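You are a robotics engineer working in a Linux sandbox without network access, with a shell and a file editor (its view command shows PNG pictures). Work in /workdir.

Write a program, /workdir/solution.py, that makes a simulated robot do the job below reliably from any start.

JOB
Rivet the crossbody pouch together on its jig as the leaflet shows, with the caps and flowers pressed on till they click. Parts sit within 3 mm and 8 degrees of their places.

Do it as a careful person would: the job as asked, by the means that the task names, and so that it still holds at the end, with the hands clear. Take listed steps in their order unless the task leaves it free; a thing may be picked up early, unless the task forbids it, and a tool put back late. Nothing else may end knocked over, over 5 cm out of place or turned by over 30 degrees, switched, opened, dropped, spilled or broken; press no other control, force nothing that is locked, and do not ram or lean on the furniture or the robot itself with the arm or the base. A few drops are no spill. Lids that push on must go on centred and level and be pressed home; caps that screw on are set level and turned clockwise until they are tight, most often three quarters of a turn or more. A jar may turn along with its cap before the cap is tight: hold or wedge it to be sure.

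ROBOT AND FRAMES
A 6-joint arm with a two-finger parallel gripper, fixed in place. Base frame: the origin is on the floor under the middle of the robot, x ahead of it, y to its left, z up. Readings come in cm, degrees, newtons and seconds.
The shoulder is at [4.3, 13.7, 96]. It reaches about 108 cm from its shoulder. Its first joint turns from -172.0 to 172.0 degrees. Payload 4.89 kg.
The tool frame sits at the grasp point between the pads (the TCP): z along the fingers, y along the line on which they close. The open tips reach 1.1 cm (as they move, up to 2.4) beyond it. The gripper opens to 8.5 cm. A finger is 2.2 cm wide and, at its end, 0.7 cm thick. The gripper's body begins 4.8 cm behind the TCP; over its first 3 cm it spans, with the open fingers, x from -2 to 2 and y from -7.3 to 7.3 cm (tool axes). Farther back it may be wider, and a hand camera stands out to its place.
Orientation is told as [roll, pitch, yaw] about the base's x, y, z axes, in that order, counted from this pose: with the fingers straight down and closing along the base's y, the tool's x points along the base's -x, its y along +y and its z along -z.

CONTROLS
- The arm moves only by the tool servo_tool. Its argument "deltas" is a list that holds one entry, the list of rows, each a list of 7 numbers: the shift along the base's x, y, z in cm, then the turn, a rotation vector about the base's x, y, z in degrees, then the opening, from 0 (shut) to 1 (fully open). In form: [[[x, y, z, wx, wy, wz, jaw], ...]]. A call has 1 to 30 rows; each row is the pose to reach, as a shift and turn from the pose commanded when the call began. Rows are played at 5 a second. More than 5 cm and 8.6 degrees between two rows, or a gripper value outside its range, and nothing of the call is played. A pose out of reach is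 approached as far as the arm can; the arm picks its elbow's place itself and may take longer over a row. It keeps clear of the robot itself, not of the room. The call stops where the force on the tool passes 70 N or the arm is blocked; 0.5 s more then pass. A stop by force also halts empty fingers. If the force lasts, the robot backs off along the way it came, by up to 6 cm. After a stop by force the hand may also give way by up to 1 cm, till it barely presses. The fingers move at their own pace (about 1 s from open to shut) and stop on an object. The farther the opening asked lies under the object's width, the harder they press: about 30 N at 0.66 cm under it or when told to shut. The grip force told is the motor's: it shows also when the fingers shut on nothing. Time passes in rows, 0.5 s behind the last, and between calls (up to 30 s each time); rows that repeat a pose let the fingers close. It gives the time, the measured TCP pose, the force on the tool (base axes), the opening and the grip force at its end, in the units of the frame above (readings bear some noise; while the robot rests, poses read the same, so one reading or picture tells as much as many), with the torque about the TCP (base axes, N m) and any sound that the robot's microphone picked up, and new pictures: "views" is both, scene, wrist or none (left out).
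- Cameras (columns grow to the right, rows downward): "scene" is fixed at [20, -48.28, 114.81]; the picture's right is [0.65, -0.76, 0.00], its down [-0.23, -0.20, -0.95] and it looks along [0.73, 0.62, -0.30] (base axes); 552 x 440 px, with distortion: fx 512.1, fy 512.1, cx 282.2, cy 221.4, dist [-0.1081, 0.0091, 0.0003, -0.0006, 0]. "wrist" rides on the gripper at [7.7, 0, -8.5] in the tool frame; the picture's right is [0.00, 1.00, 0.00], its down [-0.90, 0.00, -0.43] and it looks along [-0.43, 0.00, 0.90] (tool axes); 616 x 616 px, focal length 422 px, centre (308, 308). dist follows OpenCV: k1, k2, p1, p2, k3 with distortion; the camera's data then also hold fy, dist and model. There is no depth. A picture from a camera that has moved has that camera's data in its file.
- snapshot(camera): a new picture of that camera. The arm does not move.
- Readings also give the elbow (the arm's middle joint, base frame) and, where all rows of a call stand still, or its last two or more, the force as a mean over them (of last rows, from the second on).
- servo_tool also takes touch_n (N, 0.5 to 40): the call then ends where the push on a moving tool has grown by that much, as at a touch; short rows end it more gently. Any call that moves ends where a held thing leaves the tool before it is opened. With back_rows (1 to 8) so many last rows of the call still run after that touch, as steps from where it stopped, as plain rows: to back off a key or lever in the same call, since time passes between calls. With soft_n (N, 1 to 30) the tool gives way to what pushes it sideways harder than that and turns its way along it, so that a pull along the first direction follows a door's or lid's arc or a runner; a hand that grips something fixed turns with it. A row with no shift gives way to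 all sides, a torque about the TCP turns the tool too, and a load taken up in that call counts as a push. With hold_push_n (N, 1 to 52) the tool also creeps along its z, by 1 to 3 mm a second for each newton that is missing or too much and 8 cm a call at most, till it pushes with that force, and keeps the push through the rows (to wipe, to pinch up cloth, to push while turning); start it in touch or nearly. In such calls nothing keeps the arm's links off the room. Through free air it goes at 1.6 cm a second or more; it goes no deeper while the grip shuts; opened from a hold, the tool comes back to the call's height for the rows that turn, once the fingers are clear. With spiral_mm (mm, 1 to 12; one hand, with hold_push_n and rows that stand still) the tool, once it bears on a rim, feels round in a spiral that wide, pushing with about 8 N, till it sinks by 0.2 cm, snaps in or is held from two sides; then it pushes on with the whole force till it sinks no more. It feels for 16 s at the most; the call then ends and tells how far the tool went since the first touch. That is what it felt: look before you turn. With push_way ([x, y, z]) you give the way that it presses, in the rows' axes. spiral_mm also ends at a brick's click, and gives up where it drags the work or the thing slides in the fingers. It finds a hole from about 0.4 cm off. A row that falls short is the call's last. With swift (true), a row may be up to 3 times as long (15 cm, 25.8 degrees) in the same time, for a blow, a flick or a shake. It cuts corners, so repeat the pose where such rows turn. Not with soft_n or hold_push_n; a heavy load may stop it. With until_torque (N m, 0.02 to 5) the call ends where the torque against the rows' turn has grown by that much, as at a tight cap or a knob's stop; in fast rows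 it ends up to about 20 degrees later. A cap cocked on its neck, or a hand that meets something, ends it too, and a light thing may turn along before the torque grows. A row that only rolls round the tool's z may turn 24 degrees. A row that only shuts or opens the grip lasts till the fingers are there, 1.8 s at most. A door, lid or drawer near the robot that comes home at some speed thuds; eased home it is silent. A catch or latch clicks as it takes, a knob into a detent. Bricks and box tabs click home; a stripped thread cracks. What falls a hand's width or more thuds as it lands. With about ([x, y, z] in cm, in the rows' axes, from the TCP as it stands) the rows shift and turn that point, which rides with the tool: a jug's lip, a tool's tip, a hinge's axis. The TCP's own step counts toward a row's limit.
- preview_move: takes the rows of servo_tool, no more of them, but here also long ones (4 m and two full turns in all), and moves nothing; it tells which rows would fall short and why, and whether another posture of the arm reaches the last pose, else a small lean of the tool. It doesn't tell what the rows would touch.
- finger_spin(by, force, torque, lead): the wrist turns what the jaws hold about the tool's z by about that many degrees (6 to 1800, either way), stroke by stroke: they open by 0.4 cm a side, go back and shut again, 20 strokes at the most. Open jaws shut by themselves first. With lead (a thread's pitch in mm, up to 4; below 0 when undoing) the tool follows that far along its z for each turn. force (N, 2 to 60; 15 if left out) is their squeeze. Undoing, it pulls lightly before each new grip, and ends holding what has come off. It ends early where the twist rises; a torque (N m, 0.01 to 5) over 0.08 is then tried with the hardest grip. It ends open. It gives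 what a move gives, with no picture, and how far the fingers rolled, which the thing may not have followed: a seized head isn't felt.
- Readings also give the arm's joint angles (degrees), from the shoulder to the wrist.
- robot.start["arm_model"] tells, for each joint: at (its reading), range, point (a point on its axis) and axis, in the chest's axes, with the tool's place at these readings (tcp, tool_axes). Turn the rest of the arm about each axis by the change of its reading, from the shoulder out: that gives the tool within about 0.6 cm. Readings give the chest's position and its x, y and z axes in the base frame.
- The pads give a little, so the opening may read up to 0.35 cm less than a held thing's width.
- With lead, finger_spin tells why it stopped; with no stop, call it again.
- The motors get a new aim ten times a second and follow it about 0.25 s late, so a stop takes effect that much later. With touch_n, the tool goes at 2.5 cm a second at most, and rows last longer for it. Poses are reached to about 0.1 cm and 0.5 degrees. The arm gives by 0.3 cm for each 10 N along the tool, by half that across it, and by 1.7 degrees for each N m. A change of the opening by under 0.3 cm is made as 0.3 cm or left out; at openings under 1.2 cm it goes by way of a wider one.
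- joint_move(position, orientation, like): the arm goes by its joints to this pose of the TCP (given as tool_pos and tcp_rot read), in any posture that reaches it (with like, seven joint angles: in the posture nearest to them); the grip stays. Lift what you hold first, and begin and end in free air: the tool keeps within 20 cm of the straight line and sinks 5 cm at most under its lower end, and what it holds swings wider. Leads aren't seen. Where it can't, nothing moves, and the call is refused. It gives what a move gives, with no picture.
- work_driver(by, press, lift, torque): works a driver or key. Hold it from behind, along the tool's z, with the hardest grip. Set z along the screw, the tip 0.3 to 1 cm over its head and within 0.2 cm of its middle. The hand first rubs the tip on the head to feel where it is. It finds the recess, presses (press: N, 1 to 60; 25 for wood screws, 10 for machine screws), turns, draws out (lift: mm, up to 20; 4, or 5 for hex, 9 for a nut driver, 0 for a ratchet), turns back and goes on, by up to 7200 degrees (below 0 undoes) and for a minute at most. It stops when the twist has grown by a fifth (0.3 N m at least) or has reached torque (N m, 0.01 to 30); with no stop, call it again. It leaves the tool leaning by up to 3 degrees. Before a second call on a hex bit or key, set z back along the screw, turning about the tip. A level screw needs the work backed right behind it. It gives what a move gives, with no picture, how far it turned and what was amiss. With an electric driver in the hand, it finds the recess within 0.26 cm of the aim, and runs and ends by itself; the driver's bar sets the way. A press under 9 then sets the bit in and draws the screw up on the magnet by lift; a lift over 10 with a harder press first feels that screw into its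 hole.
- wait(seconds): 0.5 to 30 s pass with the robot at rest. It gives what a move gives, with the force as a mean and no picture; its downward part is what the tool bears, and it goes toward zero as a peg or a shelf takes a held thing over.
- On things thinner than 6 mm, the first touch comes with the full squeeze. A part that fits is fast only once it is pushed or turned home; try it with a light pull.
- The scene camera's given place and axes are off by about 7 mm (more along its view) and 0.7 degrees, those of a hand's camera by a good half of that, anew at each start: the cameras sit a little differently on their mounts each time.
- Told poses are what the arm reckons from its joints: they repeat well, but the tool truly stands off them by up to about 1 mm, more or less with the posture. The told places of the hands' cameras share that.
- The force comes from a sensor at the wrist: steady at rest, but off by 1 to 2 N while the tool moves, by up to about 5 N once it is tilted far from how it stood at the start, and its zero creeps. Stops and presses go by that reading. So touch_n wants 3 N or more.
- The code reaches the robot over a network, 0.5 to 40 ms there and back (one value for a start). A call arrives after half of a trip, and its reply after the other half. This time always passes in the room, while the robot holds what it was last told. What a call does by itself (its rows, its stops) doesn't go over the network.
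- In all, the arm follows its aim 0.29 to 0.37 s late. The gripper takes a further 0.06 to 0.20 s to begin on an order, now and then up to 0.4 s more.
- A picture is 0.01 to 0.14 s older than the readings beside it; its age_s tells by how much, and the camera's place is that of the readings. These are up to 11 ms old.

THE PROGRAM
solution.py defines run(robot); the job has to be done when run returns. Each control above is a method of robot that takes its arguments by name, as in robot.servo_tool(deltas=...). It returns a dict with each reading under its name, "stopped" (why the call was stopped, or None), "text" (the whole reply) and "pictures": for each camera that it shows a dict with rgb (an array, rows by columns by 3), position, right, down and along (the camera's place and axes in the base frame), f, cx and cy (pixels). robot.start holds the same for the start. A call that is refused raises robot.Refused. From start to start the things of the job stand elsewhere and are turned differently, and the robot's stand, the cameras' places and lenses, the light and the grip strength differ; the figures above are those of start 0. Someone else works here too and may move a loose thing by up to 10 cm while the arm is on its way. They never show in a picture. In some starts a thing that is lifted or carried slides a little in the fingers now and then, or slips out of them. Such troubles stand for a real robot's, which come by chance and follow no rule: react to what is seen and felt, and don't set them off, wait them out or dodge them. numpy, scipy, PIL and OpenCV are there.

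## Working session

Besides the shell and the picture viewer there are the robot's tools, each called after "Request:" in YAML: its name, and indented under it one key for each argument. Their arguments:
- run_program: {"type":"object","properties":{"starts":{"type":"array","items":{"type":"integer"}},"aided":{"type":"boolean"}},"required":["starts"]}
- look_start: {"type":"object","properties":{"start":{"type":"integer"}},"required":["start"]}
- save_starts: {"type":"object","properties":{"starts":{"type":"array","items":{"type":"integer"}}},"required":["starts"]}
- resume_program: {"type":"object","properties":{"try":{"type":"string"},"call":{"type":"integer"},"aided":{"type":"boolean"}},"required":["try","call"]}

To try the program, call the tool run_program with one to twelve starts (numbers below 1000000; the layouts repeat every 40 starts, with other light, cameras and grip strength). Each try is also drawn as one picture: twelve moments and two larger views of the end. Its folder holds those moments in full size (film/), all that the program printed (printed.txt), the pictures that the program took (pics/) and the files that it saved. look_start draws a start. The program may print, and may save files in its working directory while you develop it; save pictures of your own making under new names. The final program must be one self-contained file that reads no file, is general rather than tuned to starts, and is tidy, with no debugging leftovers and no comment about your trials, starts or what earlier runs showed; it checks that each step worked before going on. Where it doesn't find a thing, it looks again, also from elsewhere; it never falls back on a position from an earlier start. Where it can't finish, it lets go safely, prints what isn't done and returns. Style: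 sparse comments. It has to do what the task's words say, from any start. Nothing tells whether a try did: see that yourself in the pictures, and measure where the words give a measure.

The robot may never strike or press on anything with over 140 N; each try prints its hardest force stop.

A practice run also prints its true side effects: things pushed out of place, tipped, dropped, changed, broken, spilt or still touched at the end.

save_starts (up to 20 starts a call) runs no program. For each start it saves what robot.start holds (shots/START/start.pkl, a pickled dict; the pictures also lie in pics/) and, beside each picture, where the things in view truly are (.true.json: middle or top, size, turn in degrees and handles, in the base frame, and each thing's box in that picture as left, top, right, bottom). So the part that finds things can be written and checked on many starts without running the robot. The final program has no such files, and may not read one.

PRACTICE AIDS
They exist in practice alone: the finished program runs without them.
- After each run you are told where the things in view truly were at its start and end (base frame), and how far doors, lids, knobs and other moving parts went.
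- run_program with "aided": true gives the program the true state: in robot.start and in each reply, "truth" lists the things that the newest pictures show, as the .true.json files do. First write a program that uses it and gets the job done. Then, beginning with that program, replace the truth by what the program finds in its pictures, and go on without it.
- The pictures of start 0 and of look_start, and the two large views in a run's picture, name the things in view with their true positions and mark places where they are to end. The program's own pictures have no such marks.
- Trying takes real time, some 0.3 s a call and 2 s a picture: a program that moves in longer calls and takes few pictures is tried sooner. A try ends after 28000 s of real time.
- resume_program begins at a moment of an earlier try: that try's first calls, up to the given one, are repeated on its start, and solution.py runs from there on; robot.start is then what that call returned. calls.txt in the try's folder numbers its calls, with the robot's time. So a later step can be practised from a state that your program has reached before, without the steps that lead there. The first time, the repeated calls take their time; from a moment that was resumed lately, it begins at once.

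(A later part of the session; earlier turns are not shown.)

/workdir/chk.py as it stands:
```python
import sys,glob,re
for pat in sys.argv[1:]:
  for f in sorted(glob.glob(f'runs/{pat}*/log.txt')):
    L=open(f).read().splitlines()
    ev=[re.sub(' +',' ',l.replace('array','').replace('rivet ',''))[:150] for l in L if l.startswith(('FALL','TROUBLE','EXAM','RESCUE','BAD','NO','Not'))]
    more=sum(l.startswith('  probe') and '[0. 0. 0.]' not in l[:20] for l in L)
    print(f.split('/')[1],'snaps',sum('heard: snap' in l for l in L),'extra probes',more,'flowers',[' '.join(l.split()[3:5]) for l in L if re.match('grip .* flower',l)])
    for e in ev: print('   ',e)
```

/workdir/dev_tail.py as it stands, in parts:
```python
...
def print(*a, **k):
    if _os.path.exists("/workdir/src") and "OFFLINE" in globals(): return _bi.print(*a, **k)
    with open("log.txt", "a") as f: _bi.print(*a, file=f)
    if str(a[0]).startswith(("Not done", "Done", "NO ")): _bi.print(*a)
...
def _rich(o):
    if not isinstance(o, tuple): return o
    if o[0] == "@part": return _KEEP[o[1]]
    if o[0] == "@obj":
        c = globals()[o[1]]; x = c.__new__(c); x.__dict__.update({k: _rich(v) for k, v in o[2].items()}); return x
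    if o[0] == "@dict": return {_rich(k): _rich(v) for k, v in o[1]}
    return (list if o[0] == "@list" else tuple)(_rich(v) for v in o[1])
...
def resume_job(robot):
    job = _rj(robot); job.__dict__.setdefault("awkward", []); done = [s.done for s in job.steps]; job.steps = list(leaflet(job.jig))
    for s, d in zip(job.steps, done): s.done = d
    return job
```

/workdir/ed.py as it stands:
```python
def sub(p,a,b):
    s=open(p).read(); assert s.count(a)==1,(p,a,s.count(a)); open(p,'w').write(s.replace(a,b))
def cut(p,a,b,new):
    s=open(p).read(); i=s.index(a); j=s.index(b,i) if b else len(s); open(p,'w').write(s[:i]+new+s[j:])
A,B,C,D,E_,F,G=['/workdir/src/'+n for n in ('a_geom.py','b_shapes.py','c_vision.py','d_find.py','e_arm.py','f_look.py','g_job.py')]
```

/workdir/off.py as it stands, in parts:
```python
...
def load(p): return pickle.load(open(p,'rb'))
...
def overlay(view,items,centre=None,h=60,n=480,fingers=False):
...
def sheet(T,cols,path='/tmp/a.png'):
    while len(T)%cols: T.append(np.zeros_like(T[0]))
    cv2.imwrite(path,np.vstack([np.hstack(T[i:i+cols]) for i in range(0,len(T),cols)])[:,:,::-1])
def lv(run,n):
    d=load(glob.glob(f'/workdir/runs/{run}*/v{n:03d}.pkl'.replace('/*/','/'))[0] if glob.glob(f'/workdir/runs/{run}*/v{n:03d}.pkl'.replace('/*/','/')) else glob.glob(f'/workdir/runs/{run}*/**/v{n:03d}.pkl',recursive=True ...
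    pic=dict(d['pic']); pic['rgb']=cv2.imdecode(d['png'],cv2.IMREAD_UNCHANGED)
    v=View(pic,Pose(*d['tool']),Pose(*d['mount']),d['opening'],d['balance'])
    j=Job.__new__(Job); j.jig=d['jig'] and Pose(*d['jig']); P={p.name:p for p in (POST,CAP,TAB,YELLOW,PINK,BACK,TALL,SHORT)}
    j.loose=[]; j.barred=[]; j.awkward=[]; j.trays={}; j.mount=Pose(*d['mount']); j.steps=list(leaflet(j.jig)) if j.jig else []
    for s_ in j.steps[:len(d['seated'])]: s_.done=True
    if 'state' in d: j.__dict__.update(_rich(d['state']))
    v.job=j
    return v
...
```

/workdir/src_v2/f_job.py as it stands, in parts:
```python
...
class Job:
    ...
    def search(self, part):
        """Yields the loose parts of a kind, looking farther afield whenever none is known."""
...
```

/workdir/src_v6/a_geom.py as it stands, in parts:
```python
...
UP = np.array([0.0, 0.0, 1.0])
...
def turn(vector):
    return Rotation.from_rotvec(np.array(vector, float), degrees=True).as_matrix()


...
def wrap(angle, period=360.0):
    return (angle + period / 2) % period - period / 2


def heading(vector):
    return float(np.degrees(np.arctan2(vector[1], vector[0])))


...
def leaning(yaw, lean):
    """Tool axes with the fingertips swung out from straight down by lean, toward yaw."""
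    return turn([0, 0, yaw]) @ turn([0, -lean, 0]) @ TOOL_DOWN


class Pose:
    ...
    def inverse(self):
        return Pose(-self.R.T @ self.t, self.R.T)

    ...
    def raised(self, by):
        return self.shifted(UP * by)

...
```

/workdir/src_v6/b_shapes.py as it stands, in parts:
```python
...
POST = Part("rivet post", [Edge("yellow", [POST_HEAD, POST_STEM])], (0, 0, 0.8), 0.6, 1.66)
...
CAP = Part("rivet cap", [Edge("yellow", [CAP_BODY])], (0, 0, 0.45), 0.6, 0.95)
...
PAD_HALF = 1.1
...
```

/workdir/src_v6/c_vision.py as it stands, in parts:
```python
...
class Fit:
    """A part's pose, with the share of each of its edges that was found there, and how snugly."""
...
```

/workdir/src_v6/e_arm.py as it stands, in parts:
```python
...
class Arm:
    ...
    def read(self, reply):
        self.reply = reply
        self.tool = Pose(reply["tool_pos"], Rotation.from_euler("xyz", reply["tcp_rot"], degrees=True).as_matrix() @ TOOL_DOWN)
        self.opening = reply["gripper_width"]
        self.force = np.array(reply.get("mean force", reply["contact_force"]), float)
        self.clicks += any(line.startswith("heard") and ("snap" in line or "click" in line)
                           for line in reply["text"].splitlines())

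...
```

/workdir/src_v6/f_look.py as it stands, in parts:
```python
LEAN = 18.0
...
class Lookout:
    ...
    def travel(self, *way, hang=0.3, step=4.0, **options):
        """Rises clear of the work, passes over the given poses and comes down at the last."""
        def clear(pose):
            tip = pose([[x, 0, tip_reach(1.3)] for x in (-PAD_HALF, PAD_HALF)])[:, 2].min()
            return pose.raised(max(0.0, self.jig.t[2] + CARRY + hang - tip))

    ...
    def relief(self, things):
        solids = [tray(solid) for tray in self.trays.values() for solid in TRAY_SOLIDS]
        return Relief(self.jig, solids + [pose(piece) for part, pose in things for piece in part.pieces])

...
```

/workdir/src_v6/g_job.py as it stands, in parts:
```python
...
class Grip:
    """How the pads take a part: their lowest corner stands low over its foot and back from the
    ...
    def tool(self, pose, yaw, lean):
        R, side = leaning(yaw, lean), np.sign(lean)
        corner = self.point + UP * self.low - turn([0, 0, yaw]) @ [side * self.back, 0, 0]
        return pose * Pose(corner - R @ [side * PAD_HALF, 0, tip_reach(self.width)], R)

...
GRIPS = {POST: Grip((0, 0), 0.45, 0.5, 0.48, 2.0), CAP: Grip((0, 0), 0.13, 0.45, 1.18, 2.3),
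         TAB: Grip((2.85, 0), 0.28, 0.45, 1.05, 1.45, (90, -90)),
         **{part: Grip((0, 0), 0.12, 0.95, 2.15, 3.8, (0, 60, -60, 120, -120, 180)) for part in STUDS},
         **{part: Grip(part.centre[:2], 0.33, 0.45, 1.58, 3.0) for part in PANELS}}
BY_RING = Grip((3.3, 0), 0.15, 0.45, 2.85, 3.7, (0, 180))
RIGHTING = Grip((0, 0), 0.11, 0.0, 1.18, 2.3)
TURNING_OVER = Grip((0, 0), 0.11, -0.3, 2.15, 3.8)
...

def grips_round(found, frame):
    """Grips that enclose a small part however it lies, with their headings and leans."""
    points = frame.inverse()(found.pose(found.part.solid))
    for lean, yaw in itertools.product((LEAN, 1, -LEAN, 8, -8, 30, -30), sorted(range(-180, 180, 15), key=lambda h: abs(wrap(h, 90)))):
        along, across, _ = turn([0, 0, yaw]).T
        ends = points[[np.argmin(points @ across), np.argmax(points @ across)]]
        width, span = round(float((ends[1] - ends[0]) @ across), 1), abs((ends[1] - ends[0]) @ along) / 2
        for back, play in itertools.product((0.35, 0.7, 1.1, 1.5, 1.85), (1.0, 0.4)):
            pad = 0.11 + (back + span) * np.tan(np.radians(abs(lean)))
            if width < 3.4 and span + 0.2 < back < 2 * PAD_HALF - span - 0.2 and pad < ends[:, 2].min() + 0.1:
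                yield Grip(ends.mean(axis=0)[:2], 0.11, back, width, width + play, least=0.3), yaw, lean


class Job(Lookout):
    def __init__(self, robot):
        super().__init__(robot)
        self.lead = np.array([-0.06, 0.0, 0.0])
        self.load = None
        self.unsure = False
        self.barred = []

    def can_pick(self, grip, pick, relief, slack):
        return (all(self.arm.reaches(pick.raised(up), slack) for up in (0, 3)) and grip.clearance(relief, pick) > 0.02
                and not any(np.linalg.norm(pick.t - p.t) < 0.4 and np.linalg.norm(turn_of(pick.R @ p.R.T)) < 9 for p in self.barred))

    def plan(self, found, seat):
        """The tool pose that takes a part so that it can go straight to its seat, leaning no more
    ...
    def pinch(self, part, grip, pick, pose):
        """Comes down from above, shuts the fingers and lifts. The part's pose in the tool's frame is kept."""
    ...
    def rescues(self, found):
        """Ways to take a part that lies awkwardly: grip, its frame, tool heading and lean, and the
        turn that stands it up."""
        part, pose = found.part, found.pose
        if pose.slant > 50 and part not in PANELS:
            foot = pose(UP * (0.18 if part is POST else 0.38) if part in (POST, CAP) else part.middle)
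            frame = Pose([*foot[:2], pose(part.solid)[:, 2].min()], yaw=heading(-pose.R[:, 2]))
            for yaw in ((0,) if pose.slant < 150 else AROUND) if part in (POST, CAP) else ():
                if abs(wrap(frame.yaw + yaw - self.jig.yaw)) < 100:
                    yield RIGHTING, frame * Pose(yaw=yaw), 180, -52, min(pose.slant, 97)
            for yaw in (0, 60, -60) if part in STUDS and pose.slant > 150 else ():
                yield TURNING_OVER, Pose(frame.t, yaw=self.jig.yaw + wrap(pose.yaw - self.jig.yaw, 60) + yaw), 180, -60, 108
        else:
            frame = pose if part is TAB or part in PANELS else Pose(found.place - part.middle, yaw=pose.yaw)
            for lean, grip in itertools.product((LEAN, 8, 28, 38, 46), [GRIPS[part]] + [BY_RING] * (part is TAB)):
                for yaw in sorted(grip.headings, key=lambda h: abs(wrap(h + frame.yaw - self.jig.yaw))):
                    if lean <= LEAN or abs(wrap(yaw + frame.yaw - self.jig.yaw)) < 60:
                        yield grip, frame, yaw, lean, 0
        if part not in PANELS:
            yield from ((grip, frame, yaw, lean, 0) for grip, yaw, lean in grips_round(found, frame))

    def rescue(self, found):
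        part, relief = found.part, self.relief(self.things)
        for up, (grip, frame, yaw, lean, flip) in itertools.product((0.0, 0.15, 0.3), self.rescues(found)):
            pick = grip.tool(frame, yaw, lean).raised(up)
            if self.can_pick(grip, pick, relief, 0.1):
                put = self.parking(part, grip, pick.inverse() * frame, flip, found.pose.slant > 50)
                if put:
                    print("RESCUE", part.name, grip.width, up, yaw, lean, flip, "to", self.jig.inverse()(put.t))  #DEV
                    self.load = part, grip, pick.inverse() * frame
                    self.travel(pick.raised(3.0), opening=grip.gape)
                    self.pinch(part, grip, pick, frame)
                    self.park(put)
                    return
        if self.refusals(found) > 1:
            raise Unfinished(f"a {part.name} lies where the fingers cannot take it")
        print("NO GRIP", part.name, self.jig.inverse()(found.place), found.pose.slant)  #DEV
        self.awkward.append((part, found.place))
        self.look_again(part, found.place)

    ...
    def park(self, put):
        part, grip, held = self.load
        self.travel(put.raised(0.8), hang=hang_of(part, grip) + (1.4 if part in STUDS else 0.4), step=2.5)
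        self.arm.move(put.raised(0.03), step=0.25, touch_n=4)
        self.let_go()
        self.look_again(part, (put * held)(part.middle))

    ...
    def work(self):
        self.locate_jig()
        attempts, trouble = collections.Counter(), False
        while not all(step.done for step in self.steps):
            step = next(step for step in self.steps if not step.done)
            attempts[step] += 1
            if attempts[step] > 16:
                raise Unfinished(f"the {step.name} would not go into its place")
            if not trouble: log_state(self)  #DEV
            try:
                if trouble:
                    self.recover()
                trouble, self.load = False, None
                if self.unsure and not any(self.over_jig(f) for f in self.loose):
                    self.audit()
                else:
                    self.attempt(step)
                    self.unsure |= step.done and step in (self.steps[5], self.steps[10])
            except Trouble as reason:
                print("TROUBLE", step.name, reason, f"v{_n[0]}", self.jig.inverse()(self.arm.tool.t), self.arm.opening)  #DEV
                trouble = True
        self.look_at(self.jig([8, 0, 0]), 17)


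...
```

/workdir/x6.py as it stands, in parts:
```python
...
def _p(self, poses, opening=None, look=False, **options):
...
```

Request:
run_program:
  starts: [120,121,122,123,124,125,126,127]

```text
start 120: the program ran to its end; ended at 928 s after 399 calls; force stops 0; side effects: none; picture: runs/036_start120/film.png
truly, at the start (base frame, cm): rivet post middle [78.1, -0.6, 76.3], turned -90.0 degrees; rivet post middle [78.1, -4.8, 76.3], turned -90.0 degrees; rivet post middle [78.0, -9.0, 76.3], turned -90.0 degrees; rivet post middle [82.3, -0.7, 76.3], turned -90.0 degrees; rivet post middle [82.3, -4.9, 76.3], turned -90.0 degrees; rivet post middle [82.2, -9.1, 76.3], turned -90.0 degrees; back panel middle [86.5, 52.6, 76.2], turned -91.0 degrees; tall pocket middle [85.7, 38.6, 76.2], turned -91.0 degrees; short pocket middle [89.7, -20.0, 76.2], turned -90.0 degrees; strap tab middle [79.0, -16.1, 76.0], turned -90.0 degrees; strap tab middle [79.0, -23.1, 76.0], turned -90.0 degrees; rivet cap middle [86.5, -0.7, 76.0], turned -90.0 degrees; rivet cap middle [86.5, -4.9, 76.0], turned -90.0 degrees; rivet cap middle [86.4, -9.1, 76.0], turned -90.0 degrees; rivet cap middle [90.7, -0.7, 76.0], turned -90.0 degrees; rivet cap middle [90.7, -4.9, 76.0], turned -90.0 degrees
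truly, at the end (base frame, cm): back panel middle [94.1, 16.5, 77.1], turned -90.0 degrees; tall pocket middle [92.1, 16.5, 77.3], turned -90.0 degrees; short pocket middle [90.2, 16.5, 77.6], turned -90.0 degrees; strap tab middle [98.8, 23.1, 77.5], turned 89.0 degrees; strap tab middle [98.8, 9.9, 77.5], turned -91.0 degrees; rivet cap middle [98.8, 12.1, 77.7], turned -173.0 degrees; rivet cap middle [94.8, 12.1, 77.7], turned -90.0 degrees; rivet cap middle [85.3, 20.9, 77.7], turned -91.0 degrees; rivet cap middle [98.8, 20.9, 77.7], turned 176.0 degrees; rivet cap middle [94.8, 20.8, 77.7], turned -90.0 degrees; rivet cap middle [85.3, 12.1, 77.7], turned -91.0 degrees; felt flower middle [88.3, 18.1, 77.8], turned -149.0 degrees; felt flower middle [90.1, 14.6, 77.8], turned -91.0 degrees; rivet jig middle [94.0, 16.5, 76.1], turned -90.0 degrees; crossbody pouch leaflet middle [118.5, 16.5, 88.3], turned -90.0 degrees; rivet tray middle [85.8, -12.5, 75.6], turned -90.0 degrees
Done: the pouch is riveted together.

start 121: the program ran to its end; ended at 707 s after 319 calls; force stops 0; side effects: none; picture: runs/036_start121/film.png
truly, at the start (base frame, cm): rivet post middle [70.2, -10.7, 76.3], turned -90.0 degrees; rivet post middle [70.2, -14.9, 76.3], turned -90.0 degrees; rivet post middle [70.2, -19.1, 76.3], turned -90.0 degrees; rivet post middle [74.4, -10.7, 76.3], turned -90.0 degrees; rivet post middle [74.4, -14.9, 76.3], turned -90.0 degrees; rivet post middle [74.4, -19.1, 76.3], turned -90.0 degrees; back panel middle [77.9, 42.3, 76.2], turned -93.0 degrees; tall pocket middle [76.7, 28.3, 76.2], turned -93.0 degrees; short pocket middle [81.9, -30.0, 76.2], turned -90.0 degrees; strap tab middle [71.2, -26.1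, 76.0], turned -90.0 degrees; strap tab middle [71.2, -33.1, 76.0], turned -90.0 degrees; rivet cap middle [78.6, -10.7, 76.0], turned -90.0 degrees; rivet cap middle [78.6, -14.9, 76.0], turned -90.0 degrees; rivet cap middle [78.6, -19.1, 76.0], turned -90.0 degrees; rivet cap middle [82.8, -10.7, 76.0], turned -90.0 degrees; rivet cap middle [82.8, -14.9, 76.0], turned -90.0 degrees
truly, at the end (base frame, cm): back panel middle [84.1, 6.5, 77.1], turned -90.0 degrees; tall pocket middle [82.2, 6.4, 77.3], turned -90.0 degrees; short pocket middle [80.2, 6.4, 77.6], turned -90.0 degrees; strap tab middle [88.7, 13.0, 77.5], turned 90.0 degrees; strap tab middle [88.8, -0.1, 77.5], turned -92.0 degrees; rivet cap middle [88.8, 2.0, 77.7], turned -110.0 degrees; rivet cap middle [84.8, 2.1, 77.7], turned -90.0 degrees; rivet cap middle [75.3, 10.9, 77.7], turned -90.0 degrees; rivet cap middle [88.8, 10.8, 77.7], turned 157.0 degrees; rivet cap middle [84.8, 10.9, 77.7], turned -90.0 degrees; rivet cap middle [75.3, 2.1, 77.7], turned -90.0 degrees; felt flower middle [78.3, 8.0, 77.8], turned -90.0 degrees; felt flower middle [80.1, 4.5, 77.8], turned -91.0 degrees; rivet jig middle [84.0, 6.5, 76.1], turned -90.0 degrees; crossbody pouch leaflet middle [108.5, 6.5, 88.3], turned -90.0 degrees; panel tray middle [77.5, 35.3, 75.6], turned -93.0 degrees
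Done: the pouch is riveted together.

start 122: the program ran to its end; ended at 729 s after 322 calls; force stops 0; side effects: none; picture: runs/036_start122/film.png
truly, at the start (base frame, cm): rivet post middle [70.4, -3.8, 76.3], turned -93.0 degrees; rivet post middle [70.1, -8.0, 76.3], turned -93.0 degrees; rivet post middle [69.9, -12.1, 76.3], turned -93.0 degrees; rivet post middle [74.5, -4.0, 76.3], turned -93.0 degrees; rivet post middle [74.3, -8.2, 76.3], turned -93.0 degrees; rivet post middle [74.1, -12.4, 76.3], turned -93.0 degrees; back panel middle [78.0, 46.7, 76.2], turned -89.0 degrees; tall pocket middle [77.9, 32.7, 76.2], turned -89.0 degrees; short pocket middle [81.0, -23.7, 76.2], turned -93.0 degrees; strap tab middle [70.5, -19.2, 76.0], turned -93.0 degrees; strap tab middle [70.1, -26.2, 76.0], turned -93.0 degrees; rivet cap middle [78.7, -4.2, 76.0], turned -93.0 degrees; rivet cap middle [78.5, -8.4, 76.0], turned -93.0 degrees; rivet cap middle [78.3, -12.6, 76.0], turned -93.0 degrees; rivet cap middle [82.9, -4.5, 76.0], turned -93.0 degrees; rivet cap middle [82.7, -8.7, 76.0], turned -93.0 degrees
truly, at the end (base frame, cm): back panel middle [84.0, 11.5, 77.1], turned -90.0 degrees; tall pocket middle [82.1, 11.4, 77.3], turned -90.0 degrees; short pocket middle [80.2, 11.4, 77.6], turned -90.0 degrees; strap tab middle [88.7, 18.1, 77.5], turned 91.0 degrees; strap tab middle [88.8, 4.9, 77.5], turned -91.0 degrees; rivet cap middle [84.8, 7.1, 77.7], turned -158.0 degrees; rivet cap middle [88.8, 7.1, 77.7], turned -120.0 degrees; rivet cap middle [75.3, 15.9, 77.7], turned -115.0 degrees; rivet cap middle [84.8, 15.9, 77.7], turned -158.0 degrees; rivet cap middle [88.8, 15.9, 77.7], turned -127.0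 degrees; rivet cap middle [75.3, 7.1, 77.7], turned -114.0 degrees; felt flower middle [78.3, 13.0, 77.8], turned -90.0 degrees; felt flower middle [80.1, 9.5, 77.8], turned -89.0 degrees; rivet jig middle [84.0, 11.5, 76.1], turned -90.0 degrees; crossbody pouch leaflet middle [108.5, 11.5, 88.3], turned -90.0 degrees; rivet tray middle [77.5, -16.0, 75.6], turned -93.0 degrees
Done: the pouch is riveted together.

start 123: the program ran to its end; ended at 331 s after 118 calls; force stops 0; side effects: none; picture: runs/036_start123/film.png
truly, at the start (base frame, cm): rivet post middle [78.7, 6.6, 76.3], turned -92.0 degrees; rivet post middle [78.6, 2.4, 76.3], turned -92.0 degrees; rivet post middle [78.4, -1.8, 76.3], turned -92.0 degrees; rivet post middle [82.9, 6.4, 76.3], turned -92.0 degrees; rivet post middle [82.8, 2.3, 76.3], turned -92.0 degrees; rivet post middle [82.6, -1.9, 76.3], turned -92.0 degrees; back panel middle [86.7, 55.4, 76.2], turned -91.0 degrees; tall pocket middle [86.0, 41.4, 76.2], turned -91.0 degrees; short pocket middle [89.7, -13.1, 76.2], turned -92.0 degrees; strap tab middle [79.2, -8.8, 76.0], turned -92.0 degrees; strap tab middle [79.0, -15.8, 76.0], turned -92.0 degrees; rivet cap middle [87.1, 6.3, 76.0], turned -92.0 degrees; rivet cap middle [87.0, 2.1, 76.0], turned -92.0 degrees; rivet cap middle [86.8, -2.1, 76.0], turned -92.0 degrees; rivet cap middle [91.3, 6.1, 76.0], turned -92.0 degrees; rivet cap middle [91.2, 1.9, 76.0], turned -92.0 degrees
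truly, at the end (base frame, cm): rivet post middle [83.5, 7.7, 75.9], turned -56.0 degrees; rivet post middle [78.6, 2.4, 76.3], turned -92.0 degrees; rivet post middle [78.5, -1.8, 76.3], turned -92.0 degrees; rivet post middle [98.8, 25.9, 77.0], turned -92.0 degrees; rivet post middle [98.8, 17.0, 77.0], turned -92.0 degrees; rivet post middle [82.6, -1.9, 76.3], turned -92.0 degrees; back panel middle [86.7, 55.4, 76.2], turned -91.0 degrees; tall pocket middle [86.0, 41.4, 76.2], turned -91.0 degrees; short pocket middle [89.7, -13.1, 76.2], turned -92.0 degrees; strap tab middle [79.2, -8.8, 76.0], turned -92.0 degrees; strap tab middle [79.0, -15.8, 76.0], turned -92.0 degrees; rivet cap middle [87.2, 6.3, 76.0], turned -92.0 degrees; rivet cap middle [87.0, 2.1, 76.0], turned -92.0 degrees; rivet cap middle [86.8, -2.1, 76.0], turned -92.0 degrees; rivet cap middle [91.3, 6.2, 76.0], turned -92.0 degrees; rivet cap middle [91.2, 2.0, 76.0], turned -92.0 degrees
Not done: post 3, post 4, post 5, post 6, back panel, tall pocket, short pocket, left tab, right tab, cap 1, cap 2, cap 3, cap 4, cap 5, cap 6, yellow flower, pink flower (the post 3 would not go into its place).

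start 124: the program ran to its end; ended at 876 s after 378 calls; force stops 0; side effects: none; picture: runs/036_start124/film.png
truly, at the start (base frame, cm): rivet post middle [79.0, -11.1, 76.3], turned -88.0 degrees; rivet post middle [79.2, -15.3, 76.3], turned -88.0 degrees; rivet post middle [79.3, -19.5, 76.3], turned -88.0 degrees; rivet post middle [83.2, -11.0, 76.3], turned -88.0 degrees; rivet post middle [83.4, -15.2, 76.3], turned -88.0 degrees; rivet post middle [83.5, -19.4, 76.3], turned -88.0 degrees; back panel middle [87.1, 41.0, 76.2], turned -87.0 degrees; tall pocket middle [87.5, 27.0, 76.2], turned -87.0 degrees; short pocket middle [91.5, -29.9, 76.2], turned -88.0 degrees; strap tab middle [80.7, -26.5, 76.0], turned -88.0 degrees; strap tab middle [80.9, -33.5, 76.0], turned -88.0 degrees; rivet cap middle [87.4, -10.8, 76.0], turned -88.0 degrees; rivet cap middle [87.6, -15.0, 76.0], turned -88.0 degrees; rivet cap middle [87.7, -19.2, 76.0], turned -88.0 degrees; rivet cap middle [91.6, -10.6, 76.0], turned -88.0 degrees; rivet cap middle [91.8, -14.8, 76.0], turned -88.0 degrees
truly, at the end (base frame, cm): back panel middle [94.0, 6.5, 77.1], turned -90.0 degrees; tall pocket middle [92.1, 6.5, 77.3], turned -90.0 degrees; short pocket middle [90.2, 6.5, 77.6], turned -90.0 degrees; strap tab middle [98.7, 13.0, 77.5], turned 92.0 degrees; strap tab middle [98.8, 0.0, 77.5], turned -91.0 degrees; rivet cap middle [98.8, 2.1, 77.7], turned -112.0 degrees; rivet cap middle [94.8, 2.1, 77.7], turned -71.0 degrees; rivet cap middle [85.3, 10.9, 77.7], turned -79.0 degrees; rivet cap middle [98.8, 10.9, 77.7], turned -67.0 degrees; rivet cap middle [94.8, 10.9, 77.7], turned -77.0 degrees; rivet cap middle [85.3, 2.1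, 77.7], turned -157.0 degrees; felt flower middle [88.3, 8.1, 77.8], turned -90.0 degrees; felt flower middle [90.1, 4.6, 77.8], turned -90.0 degrees; rivet jig middle [94.0, 6.5, 76.1], turned -90.0 degrees; crossbody pouch leaflet middle [118.5, 6.5, 88.3], turned -90.0 degrees; panel tray middle [87.5, 34.0, 75.6], turned -87.0 degrees
Done: the pouch is riveted together.

start 125: the program ran to its end; ended at 832 s after 365 calls; force stops 0; side effects: none; picture: runs/036_start125/film.png
truly, at the start (base frame, cm): rivet post middle [75.2, 4.3, 76.3], turned -90.0 degrees; rivet post middle [75.2, 0.1, 76.3], turned -90.0 degrees; rivet post middle [75.2, -4.1, 76.3], turned -90.0 degrees; rivet post middle [79.4, 4.3, 76.3], turned -90.0 degrees; rivet post middle [79.4, 0.1, 76.3], turned -90.0 degrees; rivet post middle [79.4, -4.1, 76.3], turned -90.0 degrees; back panel middle [82.6, 58.9, 76.2], turned -88.0 degrees; tall pocket middle [82.6, 44.9, 76.2], turned -88.0 degrees; short pocket middle [86.9, -15.0, 76.2], turned -90.0 degrees; strap tab middle [76.2, -11.1, 76.0], turned -90.0 degrees; strap tab middle [76.2, -18.1, 76.0], turned -90.0 degrees; rivet cap middle [83.6, 4.3, 76.0], turned -90.0 degrees; rivet cap middle [83.6, 0.1, 76.0], turned -90.0 degrees; rivet cap middle [83.6, -4.1, 76.0], turned -90.0 degrees; rivet cap middle [87.8, 4.3, 76.0], turned -90.0 degrees; rivet cap middle [87.8, 0.1, 76.0], turned -90.0 degrees
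truly, at the end (base frame, cm): back panel middle [88.9, 21.5, 77.1], turned -90.0 degrees; tall pocket middle [87.1, 21.4, 77.3], turned -90.0 degrees; short pocket middle [85.0, 21.5, 77.6], turned -90.0 degrees; strap tab middle [93.8, 28.1, 77.5], turned 89.0 degrees; strap tab middle [93.8, 14.9, 77.5], turned -91.0 degrees; rivet cap middle [93.8, 17.1, 77.7], turned -99.0 degrees; rivet cap middle [89.8, 17.1, 77.7], turned -90.0 degrees; rivet cap middle [80.3, 25.9, 77.7], turned -25.0 degrees; rivet cap middle [93.8, 25.9, 77.7], turned -116.0 degrees; rivet cap middle [89.8, 25.9, 77.7], turned -90.0 degrees; rivet cap middle [80.3, 17.1, 77.7], turned -91.0 degrees; felt flower middle [83.1, 23.1, 77.8], turned -150.0 degrees; felt flower middle [84.9, 19.6, 77.8], turned -91.0 degrees; rivet jig middle [89.0, 21.5, 76.1], turned -90.0 degrees; crossbody pouch leaflet middle [113.5, 21.5, 88.3], turned -90.0 degrees; rivet tray middle [83.0, -7.5, 75.6], turned -90.0 degrees
Done: the pouch is riveted together.

start 126: the program ran to its end; ended at 632 s after 273 calls; force stops 0; side effects: none; picture: runs/036_start126/film.png
truly, at the start (base frame, cm): rivet post middle [68.0, -0.6, 76.3], turned -87.0 degrees; rivet post middle [68.3, -4.8, 76.3], turned -87.0 degrees; rivet post middle [68.5, -9.0, 76.3], turned -87.0 degrees; rivet post middle [72.2, -0.4, 76.3], turned -87.0 degrees; rivet post middle [72.4, -4.6, 76.3], turned -87.0 degrees; rivet post middle [72.7, -8.8, 76.3], turned -87.0 degrees; back panel middle [77.9, 52.5, 76.2], turned -93.0 degrees; tall pocket middle [76.8, 38.6, 76.2], turned -93.0 degrees; short pocket middle [80.8, -19.2, 76.2], turned -87.0 degrees; strap tab middle [69.9, -15.9, 76.0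], turned -87.0 degrees; strap tab middle [70.3, -22.9, 76.0], turned -87.0 degrees; rivet cap middle [76.4, -0.1, 76.0], turned -87.0 degrees; rivet cap middle [76.6, -4.3, 76.0], turned -87.0 degrees; rivet cap middle [76.9, -8.5, 76.0], turned -87.0 degrees; rivet cap middle [80.6, 0.1, 76.0], turned -87.0 degrees; rivet cap middle [80.8, -4.1, 76.0], turned -87.0 degrees
truly, at the end (base frame, cm): back panel middle [84.0, 16.4, 77.1], turned -90.0 degrees; tall pocket middle [82.1, 16.4, 77.3], turned -90.0 degrees; short pocket middle [80.0, 16.5, 77.6], turned -90.0 degrees; strap tab middle [88.8, 23.0, 77.5], turned 90.0 degrees; strap tab middle [88.8, 10.0, 77.5], turned -92.0 degrees; rivet cap middle [88.8, 12.1, 77.7], turned -24.0 degrees; rivet cap middle [84.8, 20.9, 77.7], turned -86.0 degrees; rivet cap middle [75.3, 20.9, 77.7], turned -65.0 degrees; rivet cap middle [88.8, 20.9, 77.7], turned -155.0 degrees; rivet cap middle [84.8, 12.1, 77.7], turned -85.0 degrees; rivet cap middle [75.3, 12.1, 77.7], turned -22.0 degrees; felt flower middle [78.1, 18.1, 77.8], turned -88.0 degrees; felt flower middle [79.9, 14.6, 77.8], turned -90.0 degrees; rivet jig middle [84.0, 16.5, 76.1], turned -90.0 degrees; crossbody pouch leaflet middle [108.5, 16.5, 88.3], turned -90.0 degrees; rivet tray middle [76.5, -11.9, 75.6], turned -87.0 degrees
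truly, parts that move: sewing pedal turns from 0 (shut) to 11 (open) degrees: -0 at the start, -0 to -0 on the way, -0 at the end
Done: the pouch is riveted together.

start 127: the program ran to its end; ended at 724 s after 310 calls; force stops 0; side effects: none; picture: runs/036_start127/film.png
truly, at the start (base frame, cm): rivet post middle [68.8, -11.0, 76.3], turned -89.0 degrees; rivet post middle [68.9, -15.2, 76.3], turned -89.0 degrees; rivet post middle [68.9, -19.4, 76.3], turned -89.0 degrees; rivet post middle [73.0, -11.0, 76.3], turned -89.0 degrees; rivet post middle [73.1, -15.2, 76.3], turned -89.0 degrees; rivet post middle [73.1, -19.4, 76.3], turned -89.0 degrees; back panel middle [76.6, 41.3, 76.2], turned -91.0 degrees; tall pocket middle [76.0, 27.3, 76.2], turned -91.0 degrees; short pocket middle [80.7, -30.2, 76.2], turned -89.0 degrees; strap tab middle [70.0, -26.4, 76.0], turned -89.0 degrees; strap tab middle [70.1, -33.4, 76.0], turned -89.0 degrees; rivet cap middle [77.2, -10.9, 76.0], turned -89.0 degrees; rivet cap middle [77.3, -15.1, 76.0], turned -89.0 degrees; rivet cap middle [77.3, -19.3, 76.0], turned -89.0 degrees; rivet cap middle [81.4, -10.9, 76.0], turned -89.0 degrees; rivet cap middle [81.5, -15.1, 76.0], turned -89.0 degrees
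truly, at the end (base frame, cm): back panel middle [84.0, 6.4, 77.1], turned -90.0 degrees; tall pocket middle [82.1, 6.5, 77.3], turned -90.0 degrees; short pocket middle [80.1, 6.5, 77.6], turned -90.0 degrees; strap tab middle [88.8, 12.9, 77.5], turned 90.0 degrees; strap tab middle [88.8, -0.1, 77.5], turned -91.0 degrees; rivet cap middle [88.8, 2.1, 77.7], turned -171.0 degrees; rivet cap middle [84.8, 2.1, 77.7], turned -179.0 degrees; rivet cap middle [75.3, 10.9, 77.7], turned -89.0 degrees; rivet cap middle [88.8, 10.9, 77.7], turned -154.0 degrees; rivet cap middle [84.8, 10.9, 77.7], turned -89.0 degrees; rivet cap middle [75.3, 2.1, 77.7], turned -100.0 degrees; felt flower middle [78.2, 8.1, 77.8], turned -29.0 degrees; felt flower middle [80.0, 4.6, 77.8], turned -89.0 degrees; rivet jig middle [84.0, 6.5, 76.1], turned -90.0 degrees; crossbody pouch leaflet middle [108.5, 6.5, 88.3], turned -90.0 degrees; panel tray middle [76.5, 34.3, 75.6], turned -91.0 degrees
Done: the pouch is riveted together.
```

```bash
cd /workdir; cat > ev.py <<'E'
import sys,glob,re
# one line per injected fall: what it took to recover
for pat in sys.argv[1:]:
  for f in sorted(glob.glob(f'runs/{pat}*/log.txt')):
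    out=[];L=open(f).read().splitlines()
    for l in L:
        if l.startswith('FALL'): out.append('| '+' '.join(l.split()[1:3]).replace('[','')+':')
        elif l.startswith('TROUBLE') and not (out and out[-1].endswith(':')): out.append('T('+re.sub(r' v(\d+).*',r' \1',l)[-22:]+')')
        elif l.startswith('TROUBLE'): out.append('v'+re.search(r' v(\d+)',l)[1])
        elif l.startswith('RESCUE'): out.append('R')
        elif l.startswith('BAD'): out.append('BAD'+l.split()[1])
        elif l.startswith(('NO ','Not done')): out.append(l[:8]+l[-40:])
    print(f.split('/')[1][4:],sum('heard: snap' in l for l in L),' '.join(out))
E
python ev.py 036; python chk.py 036_start123 | head -24
```

```text
start120 8 | post 2: v12 R R | post 5: v38 | tall pocket: v57 | short pocket: v70 | left tab: v80 | right tab: v89 R | cap 1: v105 | cap 2: v113 | cap 5: v126 | pink flower: v138
start121 8 | post 1: v9 | post 5: v26 | right tab: v55 R T(is not where it was 67) | cap 1: v78 | yellow flower: v97
start122 8 | back panel: v29 | tall pocket: v44 | short pocket: v60 | right tab: v73 T(s not where it was 109)
start123 0 T(rt left the fingers 15) R T(ssed the rivet post 21) R T(ssed the rivet post 27) R T(ssed the rivet post 33) R T(ssed the rivet post 39) R T(ssed the rivet post 45) R T(ssed the rivet post 51) R T(ssed the rivet post 57) Not donethe post 3 would not go into its place).
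start124 8 | post 6: v24 | back panel: v36 | left tab: v62 | right tab: v71 R | cap 1: v87 | cap 6: v106 R R | pink flower: v127
start125 8 T(rt left the fingers 18) R | post 5: v33 | post 6: v43 | short pocket: v63 R | left tab: v81 | cap 2: v96 | cap 5: v108 | pink flower: v120 R
start126 8 | short pocket: v37 | left tab: v50 | cap 6: v82
start127 8 | short pocket: v37 | right tab: v56 | cap 2: v78 | cap 4: v89 T(is not where it was 98) | pink flower: v109
036_start123 snaps 0 extra probes 0 flowers []
    TROUBLE post 3 the part left the fingers v15 [-0.45 -8.23 5.36] 0.0
    EXAMINED v20 post [ -4.17 -13.71 -0.38] [('post', ([ -4.14, -13.19, -0.25]), 106, -92, 2.49)]
    RESCUE post 1.2 0.0 0 18.0 0 to [ -3.9 -15.71 1.85]
    TROUBLE post 3 the fingers missed the post v21 [ -4.15 -14.92 2.23] 2.21
    EXAMINED v26 post [ -4.09 -13.8 -0.38] [('post', ([ -3.99, -13.17, -0.24]), 106, -92, 2.43)]
    RESCUE post 1.2 0.0 0 18.0 0 to [ -3.9 -15.72 1.85]
    TROUBLE post 3 the fingers missed the post v27 [ -3.93 -14.89 2.23] 2.21
    EXAMINED v32 post [ -3.83 -13.76 -0.38] [('post', ([ -3.76, -13.11, -0.26]), 106, -90, 2.55)]
    RESCUE post 1.2 0.0 0 18.0 0 to [ -3.09 -15.73 1.85]
    TROUBLE post 3 the fingers missed the post v33 [ -3.67 -14.87 2.2 ] 2.21
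    EXAMINED v38 post [ -3.51 -13.7 -0.38] [('post', ([ -3.44, -13.07, -0.26]), 106, -92, 2.51)]
    RESCUE post 1.2 0.0 0 18.0 0 to [ -3.1 -15.73 1.85]
    TROUBLE post 3 the fingers missed the post v39 [ -3.43 -14.85 2.12] 2.21
    EXAMINED v44 post [ -2.6 -13.76 -0.38] [('post', ([ -2.48, -13.11, -0.26]), 106, -97, 2.42)]
    RESCUE post 1.2 0.0 0 18.0 0 to [ -3.89 -15.68 1.85]
    TROUBLE post 3 the fingers missed the post v45 [ -2.66 -14.85 2.23] 2.21
    EXAMINED v50 post [ -2.44 -13.72 -0.38] [('post', ([ -2.31, -13.04, -0.26]), 106, -97, 2.53)]
    RESCUE post 1.2 0.15 0 18.0 0 to [ -2.93 -15.99 2. ]
    TROUBLE post 3 the fingers missed the post v51 [ -2.42 -14.46 2.33] 2.21
    EXAMINED v56 post [ -2.39 -13.62 -0.38] [('post', ([ -2.31, -13. , -0.25]), 106, -92, 2.5)]
    RESCUE post 1.2 0.0 0 18.0 0 to [ -3.04 -15.72 1.85]
    TROUBLE post 3 the fingers missed the post v57 [ -2.29 -14.7 2.15] 2.21
    EXAMINED v62 post [ -1.89 -13.64 -0.38] [('post', ([ -1.76, -12.99, -0.29]), 106, -94, 2.47)]
```

```bash
cd /workdir && cat > v.py <<'E'
from off import *
T=[]
for s in sorted(glob.glob('runs/036_start123/state*.pkl')):
    d=load(s)
    if d['n']==20: st=_rich(d['state'])
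fs=[f for f in st['loose'] if f.examined]; f=fs[0]
for n in (18,19,20):
    v=lv('036_start123',n); T.append(overlay(v,[(f.part.edges,f.pose)],f.place,70,400))
sheet(T,3)
j=Job.__new__(Job); j.__dict__.update(st); j.loose.remove(f); rel=j.relief(j.things)
for g,fr,yaw,lean,flip in j.rescues(f):
    if j.can_pick(g,g.tool(fr,yaw,lean),rel,0.1): print(g.width,g.back,g.gape,yaw,lean,end=' | ')
E
python v.py
```

```text
Traceback (most recent call last):
  File "/workdir/v.py", line 6, in <module>
    fs=[f for f in st['loose'] if f.examined]; f=fs[0]
                   ^^
NameError: name 'st' is not defined. Did you mean: 's'?
```

View /tmp/a.png

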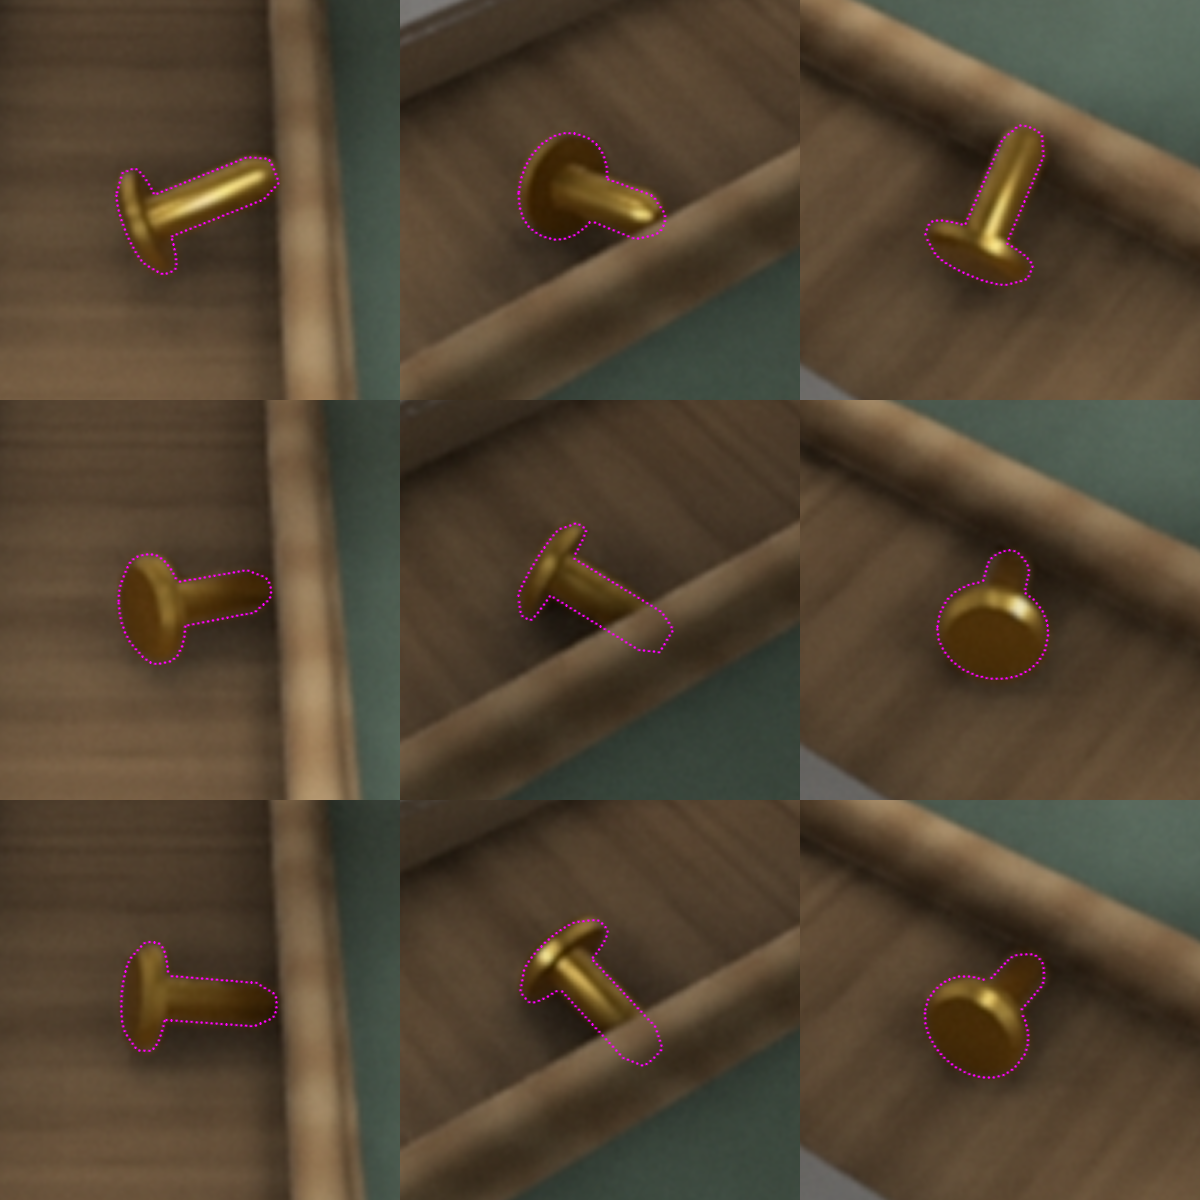

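```bash
cd /workdir && rm -f /tmp/a.png; cat > v.py <<'E'
from off import *
T=[]
st=[_rich(d['state']) for d in map(load,sorted(glob.glob('runs/036_start123/state*.pkl'))) if d['n'] in (20,21)][-1]
fs=[f for f in st['loose'] if f.examined]; f=fs[0]
for n in (18,19,20):
    v=lv('036_start123',n); T.append(overlay(v,[(f.part.edges,f.pose)],f.place,70,330))
sheet(T,3)
j=Job.__new__(Job); j.__dict__.update(st); j.loose.remove(f); rel=j.relief(j.things)
for g,fr,yaw,lean,flip in j.rescues(f):
    if j.can_pick(g,g.tool(fr,yaw,lean),rel,0.1): print(g.width,g.back,g.gape,yaw,lean,end=' | ')
E
python v.py
```

```text
Traceback (most recent call last):
  File "/workdir/v.py", line 3, in <module>
    st=[_rich(d['state']) for d in map(load,sorted(glob.glob('runs/036_start123/state*.pkl'))) if d['n'] in (20,21)][-1]
        ^^^^^
NameError: name '_rich' is not defined
```

View /tmp/a.png

```text
The path /tmp/a.png does not exist. Please provide a valid path.
```

```bash
cd /workdir && sed -i "1s/.*/exec(open('off.py').read())/" v.py && python v.py
```

```text
1.2 1.85 2.2 0 18.0 | 1.2 1.85 1.6 0 18.0 | 1.2 0.35 2.2 -180 1 | 1.2 0.35 1.6 -180 1 | 1.2 1.85 2.2 0 1 | 1.2 1.85 1.6 0 1 | 1.2 1.85 2.2 -180 -18.0 | 1.2 1.85 1.6 -180 -18.0 | 1.2 0.35 2.2 -180 8 | 1.2 0.35 1.6 -180 8 | 1.2 1.85 2.2 0 8 | 1.2 1.85 1.6 0 8 | 1.2 1.85 2.2 -180 -8 | 1.2 1.85 1.6 -180 -8 | 1.2 0.35 2.2 0 -8 | 1.2 0.35 1.6 0 -8 | 
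```

View /tmp/a.png

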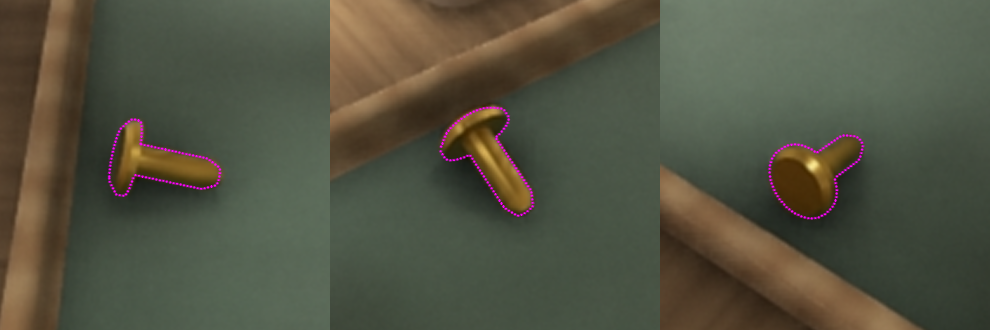

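```bash
cd /workdir && cat > e.py <<'E'
from ed import *
sub(G,'''RIGHTING = Grip''','''BY_STEM = Grip((-0.8, 0), 0.11, 0.45, 0.48, 1.6)
RIGHTING = Grip''')
cut(G,"def grips_round","class Job",'''def grips_round(found, frame):
    """Grips that enclose a small part however it lies, with their headings and leans. Deep ones come first."""
    points = frame.inverse()(found.pose(found.part.solid))
    yaws = sorted(range(-180, 180, 15), key=lambda yaw: abs(wrap(yaw, 90)))
    for (least, most), lean, yaw in itertools.product(((0.2, 9), (-0.05, 0.2)), (LEAN, 1, -LEAN, 8, -8, 30, -30), yaws):
        along, across, _ = turn([0, 0, yaw]).T
        ends = points[[np.argmin(points @ across), np.argmax(points @ across)]]
        width, span = round(float((ends[1] - ends[0]) @ across), 1), abs((ends[1] - ends[0]) @ along) / 2
        for back, play in itertools.product((0.35, 0.7, 1.1, 1.5, 1.85), (1.0, 0.4)):
            depth = ends[:, 2].min() - 0.11 - (back + span) * np.tan(np.radians(abs(lean)))
            if width < 3.4 and span + 0.2 < back < 2 * PAD_HALF - span - 0.2 and least < depth <= most:
                yield Grip(ends.mean(axis=0)[:2], 0.11, back, width, width + play, least=0.3), yaw, lean


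''')
sub(G,'''                    yield RIGHTING, frame * Pose(yaw=yaw), 180, -52, min(pose.slant, 97)
''','''                    yield RIGHTING, frame * Pose(yaw=yaw), 180, -52, min(pose.slant, 97)
            for yaw, lean in ((180, 1), (0, -1)) if part is POST and 90 < pose.slant < 120 else ():
                yield BY_STEM, frame, yaw, lean, 0
''')
sub(G,'''        for up, (grip, frame, yaw, lean, flip) in itertools.product((0.0, 0.15, 0.3), self.rescues(found)):
            pick = grip.tool(frame, yaw, lean).raised(up)
''','''        ways = [(self.tried[part, grip.width, yaw, lean], up, grip, frame, yaw, lean, flip)
                for (grip, frame, yaw, lean, flip), up in itertools.product(self.rescues(found), (0.0, 0.15, 0.3))]
        for _, up, grip, frame, yaw, lean, flip in sorted(ways, key=lambda way: way[0] + 4 * way[1]):
            pick = grip.tool(frame, yaw, lean).raised(up)
''')
sub(G,'''                    self.load = part, grip, pick.inverse() * frame
                    self.travel(pick.raised(3.0), opening=grip.gape)
                    self.pinch(part, grip, pick, frame)
                    self.park(put)
''','''                    self.load = part, grip, pick.inverse() * frame
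                    self.tried[part, grip.width, yaw, lean] += 1
                    self.travel(pick.raised(3.0), opening=grip.gape)
                    self.pinch(part, grip, pick, frame)
                    self.tried.clear()
                    self.park(put)
''')
sub(G,'''        self.barred = []
''','''        self.barred = []
        self.tried = collections.Counter()
''')
sub(G,"attempts[step] > 16","attempts[step] > 24")
E
python e.py; sed -i 's/j.barred=\[\];/j.barred=[]; j.tried=collections.Counter();/' off.py; sed -i 's/job.__dict__.setdefault("awkward", \[\]);/job.__dict__.setdefault("awkward", []); job.tried = collections.Counter();/' dev_tail.py
cat > mc.py <<'E'
# Monte Carlo: share of random resting poses for which a rescue plan exists
exec(open('/workdir/off.py').read())
import time
rng=np.random.default_rng(1)
run,n,pn,N=sys.argv[1],int(sys.argv[2]),sys.argv[3],int(sys.argv[4])
v=lv(run,n); j=v.job; part=globals()[pn]; rel=j.relief(j.things); st=[s for s in j.steps if s.part is part][0]
j.arm=_rich(load(sorted(glob.glob(f'/workdir/runs/{run}/state*.pkl'))[0])['state'])['arm']
class Stop(Exception): pass
def tr(*a,**k): raise Stop
def la(*a): raise Unfinished
j.travel=tr; j.look_again=la; _p=print; last=[0]
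def print(*a,**k): last[0]=a
bad=[]; tot=collections.Counter(); tmax=0
while sum(tot.values())<N:
    u,w=rng.uniform(-8,16),rng.uniform(-17,7); tip=rng.choice([0,106 if part is POST else 90]) if part in (POST,CAP) else 0
    R=turn([0,0,rng.uniform(0,360)])@turn([0,-tip,0]); P=np.vstack(part.pieces)@R.T; c=j.jig([u,w,0]); g=rel(c+P)
    if np.ptp(g)>0.01: continue
    pose=Pose([c[0],c[1],g[0]-(P[:,2].min() if tip else 0)],R); f=Fit(part,pose,[1],[1],1); t=time.time()
    j.arm.tool=Pose(c+UP*5,leaning(0,18)); j.tried=collections.Counter(); j.awkward=[]
    try:
        if not j.plan(f,st.seat): j.rescue(f)
        tot['direct']+=1
    except Stop:
        g=j.load[1]; tot[[k for k,x in globals().items() if x is g and k!='g'][:1] and [k for k,x in globals().items() if x is g and k!='g'][0] or ('usual' if g in GRIPS.values() else 'round'),last[0][3]]+=1
    except Unfinished: tot['none']+=1; bad.append((round(u,1),round(w,1),int(tip),round(heading(R[:,2] if tip else R[:,0]))))
    tmax=max(tmax,time.time()-t)
_p(pn,dict(tot),round(tmax,1),bad)
E
(python mc.py 035_start95 12 POST 300 & python mc.py 035_start95 58 CAP 300 & python mc.py 035_start95 48 TAB 150 & python mc.py 035_start95 66 PINK 150 & wait)
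```

```text
PINK {'direct': 147, 'none': 1, ('round', 0.0): 2} 1.9 [(16.0, -11.6, 0, -143)]
TAB {'direct': 127, ('usual', 0.0): 18, ('round', 0.15): 1, 'none': 1, ('BY_RING', 0.0): 3} 0.5 [(13.0, -12.3, 0, -7)]
POST {'direct': 156, ('BY_STEM', 0.0): 44, ('round', 0.0): 38, ('RIGHTING', 0.0): 54, 'none': 6, ('round', 0.15): 1, ('usual', 0.0): 1} 1.2 [(16.0, -10.7, 0, -54), (14.3, -11.4, 106, -6), (9.1, -12.2, 106, 115), (13.3, 3.1, 106, -19), (2.2, -12.1, 106, -14), (14.7, -11.3, 106, -6)]
CAP {'direct': 138, ('round', 0.0): 100, ('RIGHTING', 0.0): 34, ('round', 0.15): 8, 'none': 10, ('RIGHTING', 0.15): 1, ('usual', 0.0): 3, ('usual', 0.15): 5, ('usual', 0.3): 1} 1.9 [(16.0, -10.7, 0, -54), (-7.4, -13.0, 90, 90), (14.3, -11.4, 90, -6), (16.0, -5.6, 90, -73), (9.1, -12.2, 90, 115), (11.0, 5.9, 90, 153), (14.7, -11.3, 90, -6), (10.8, 6.2, 0, 49), (1.0, -10.4, 90, -73), (12.5, -13.4, 90, -163)]
```

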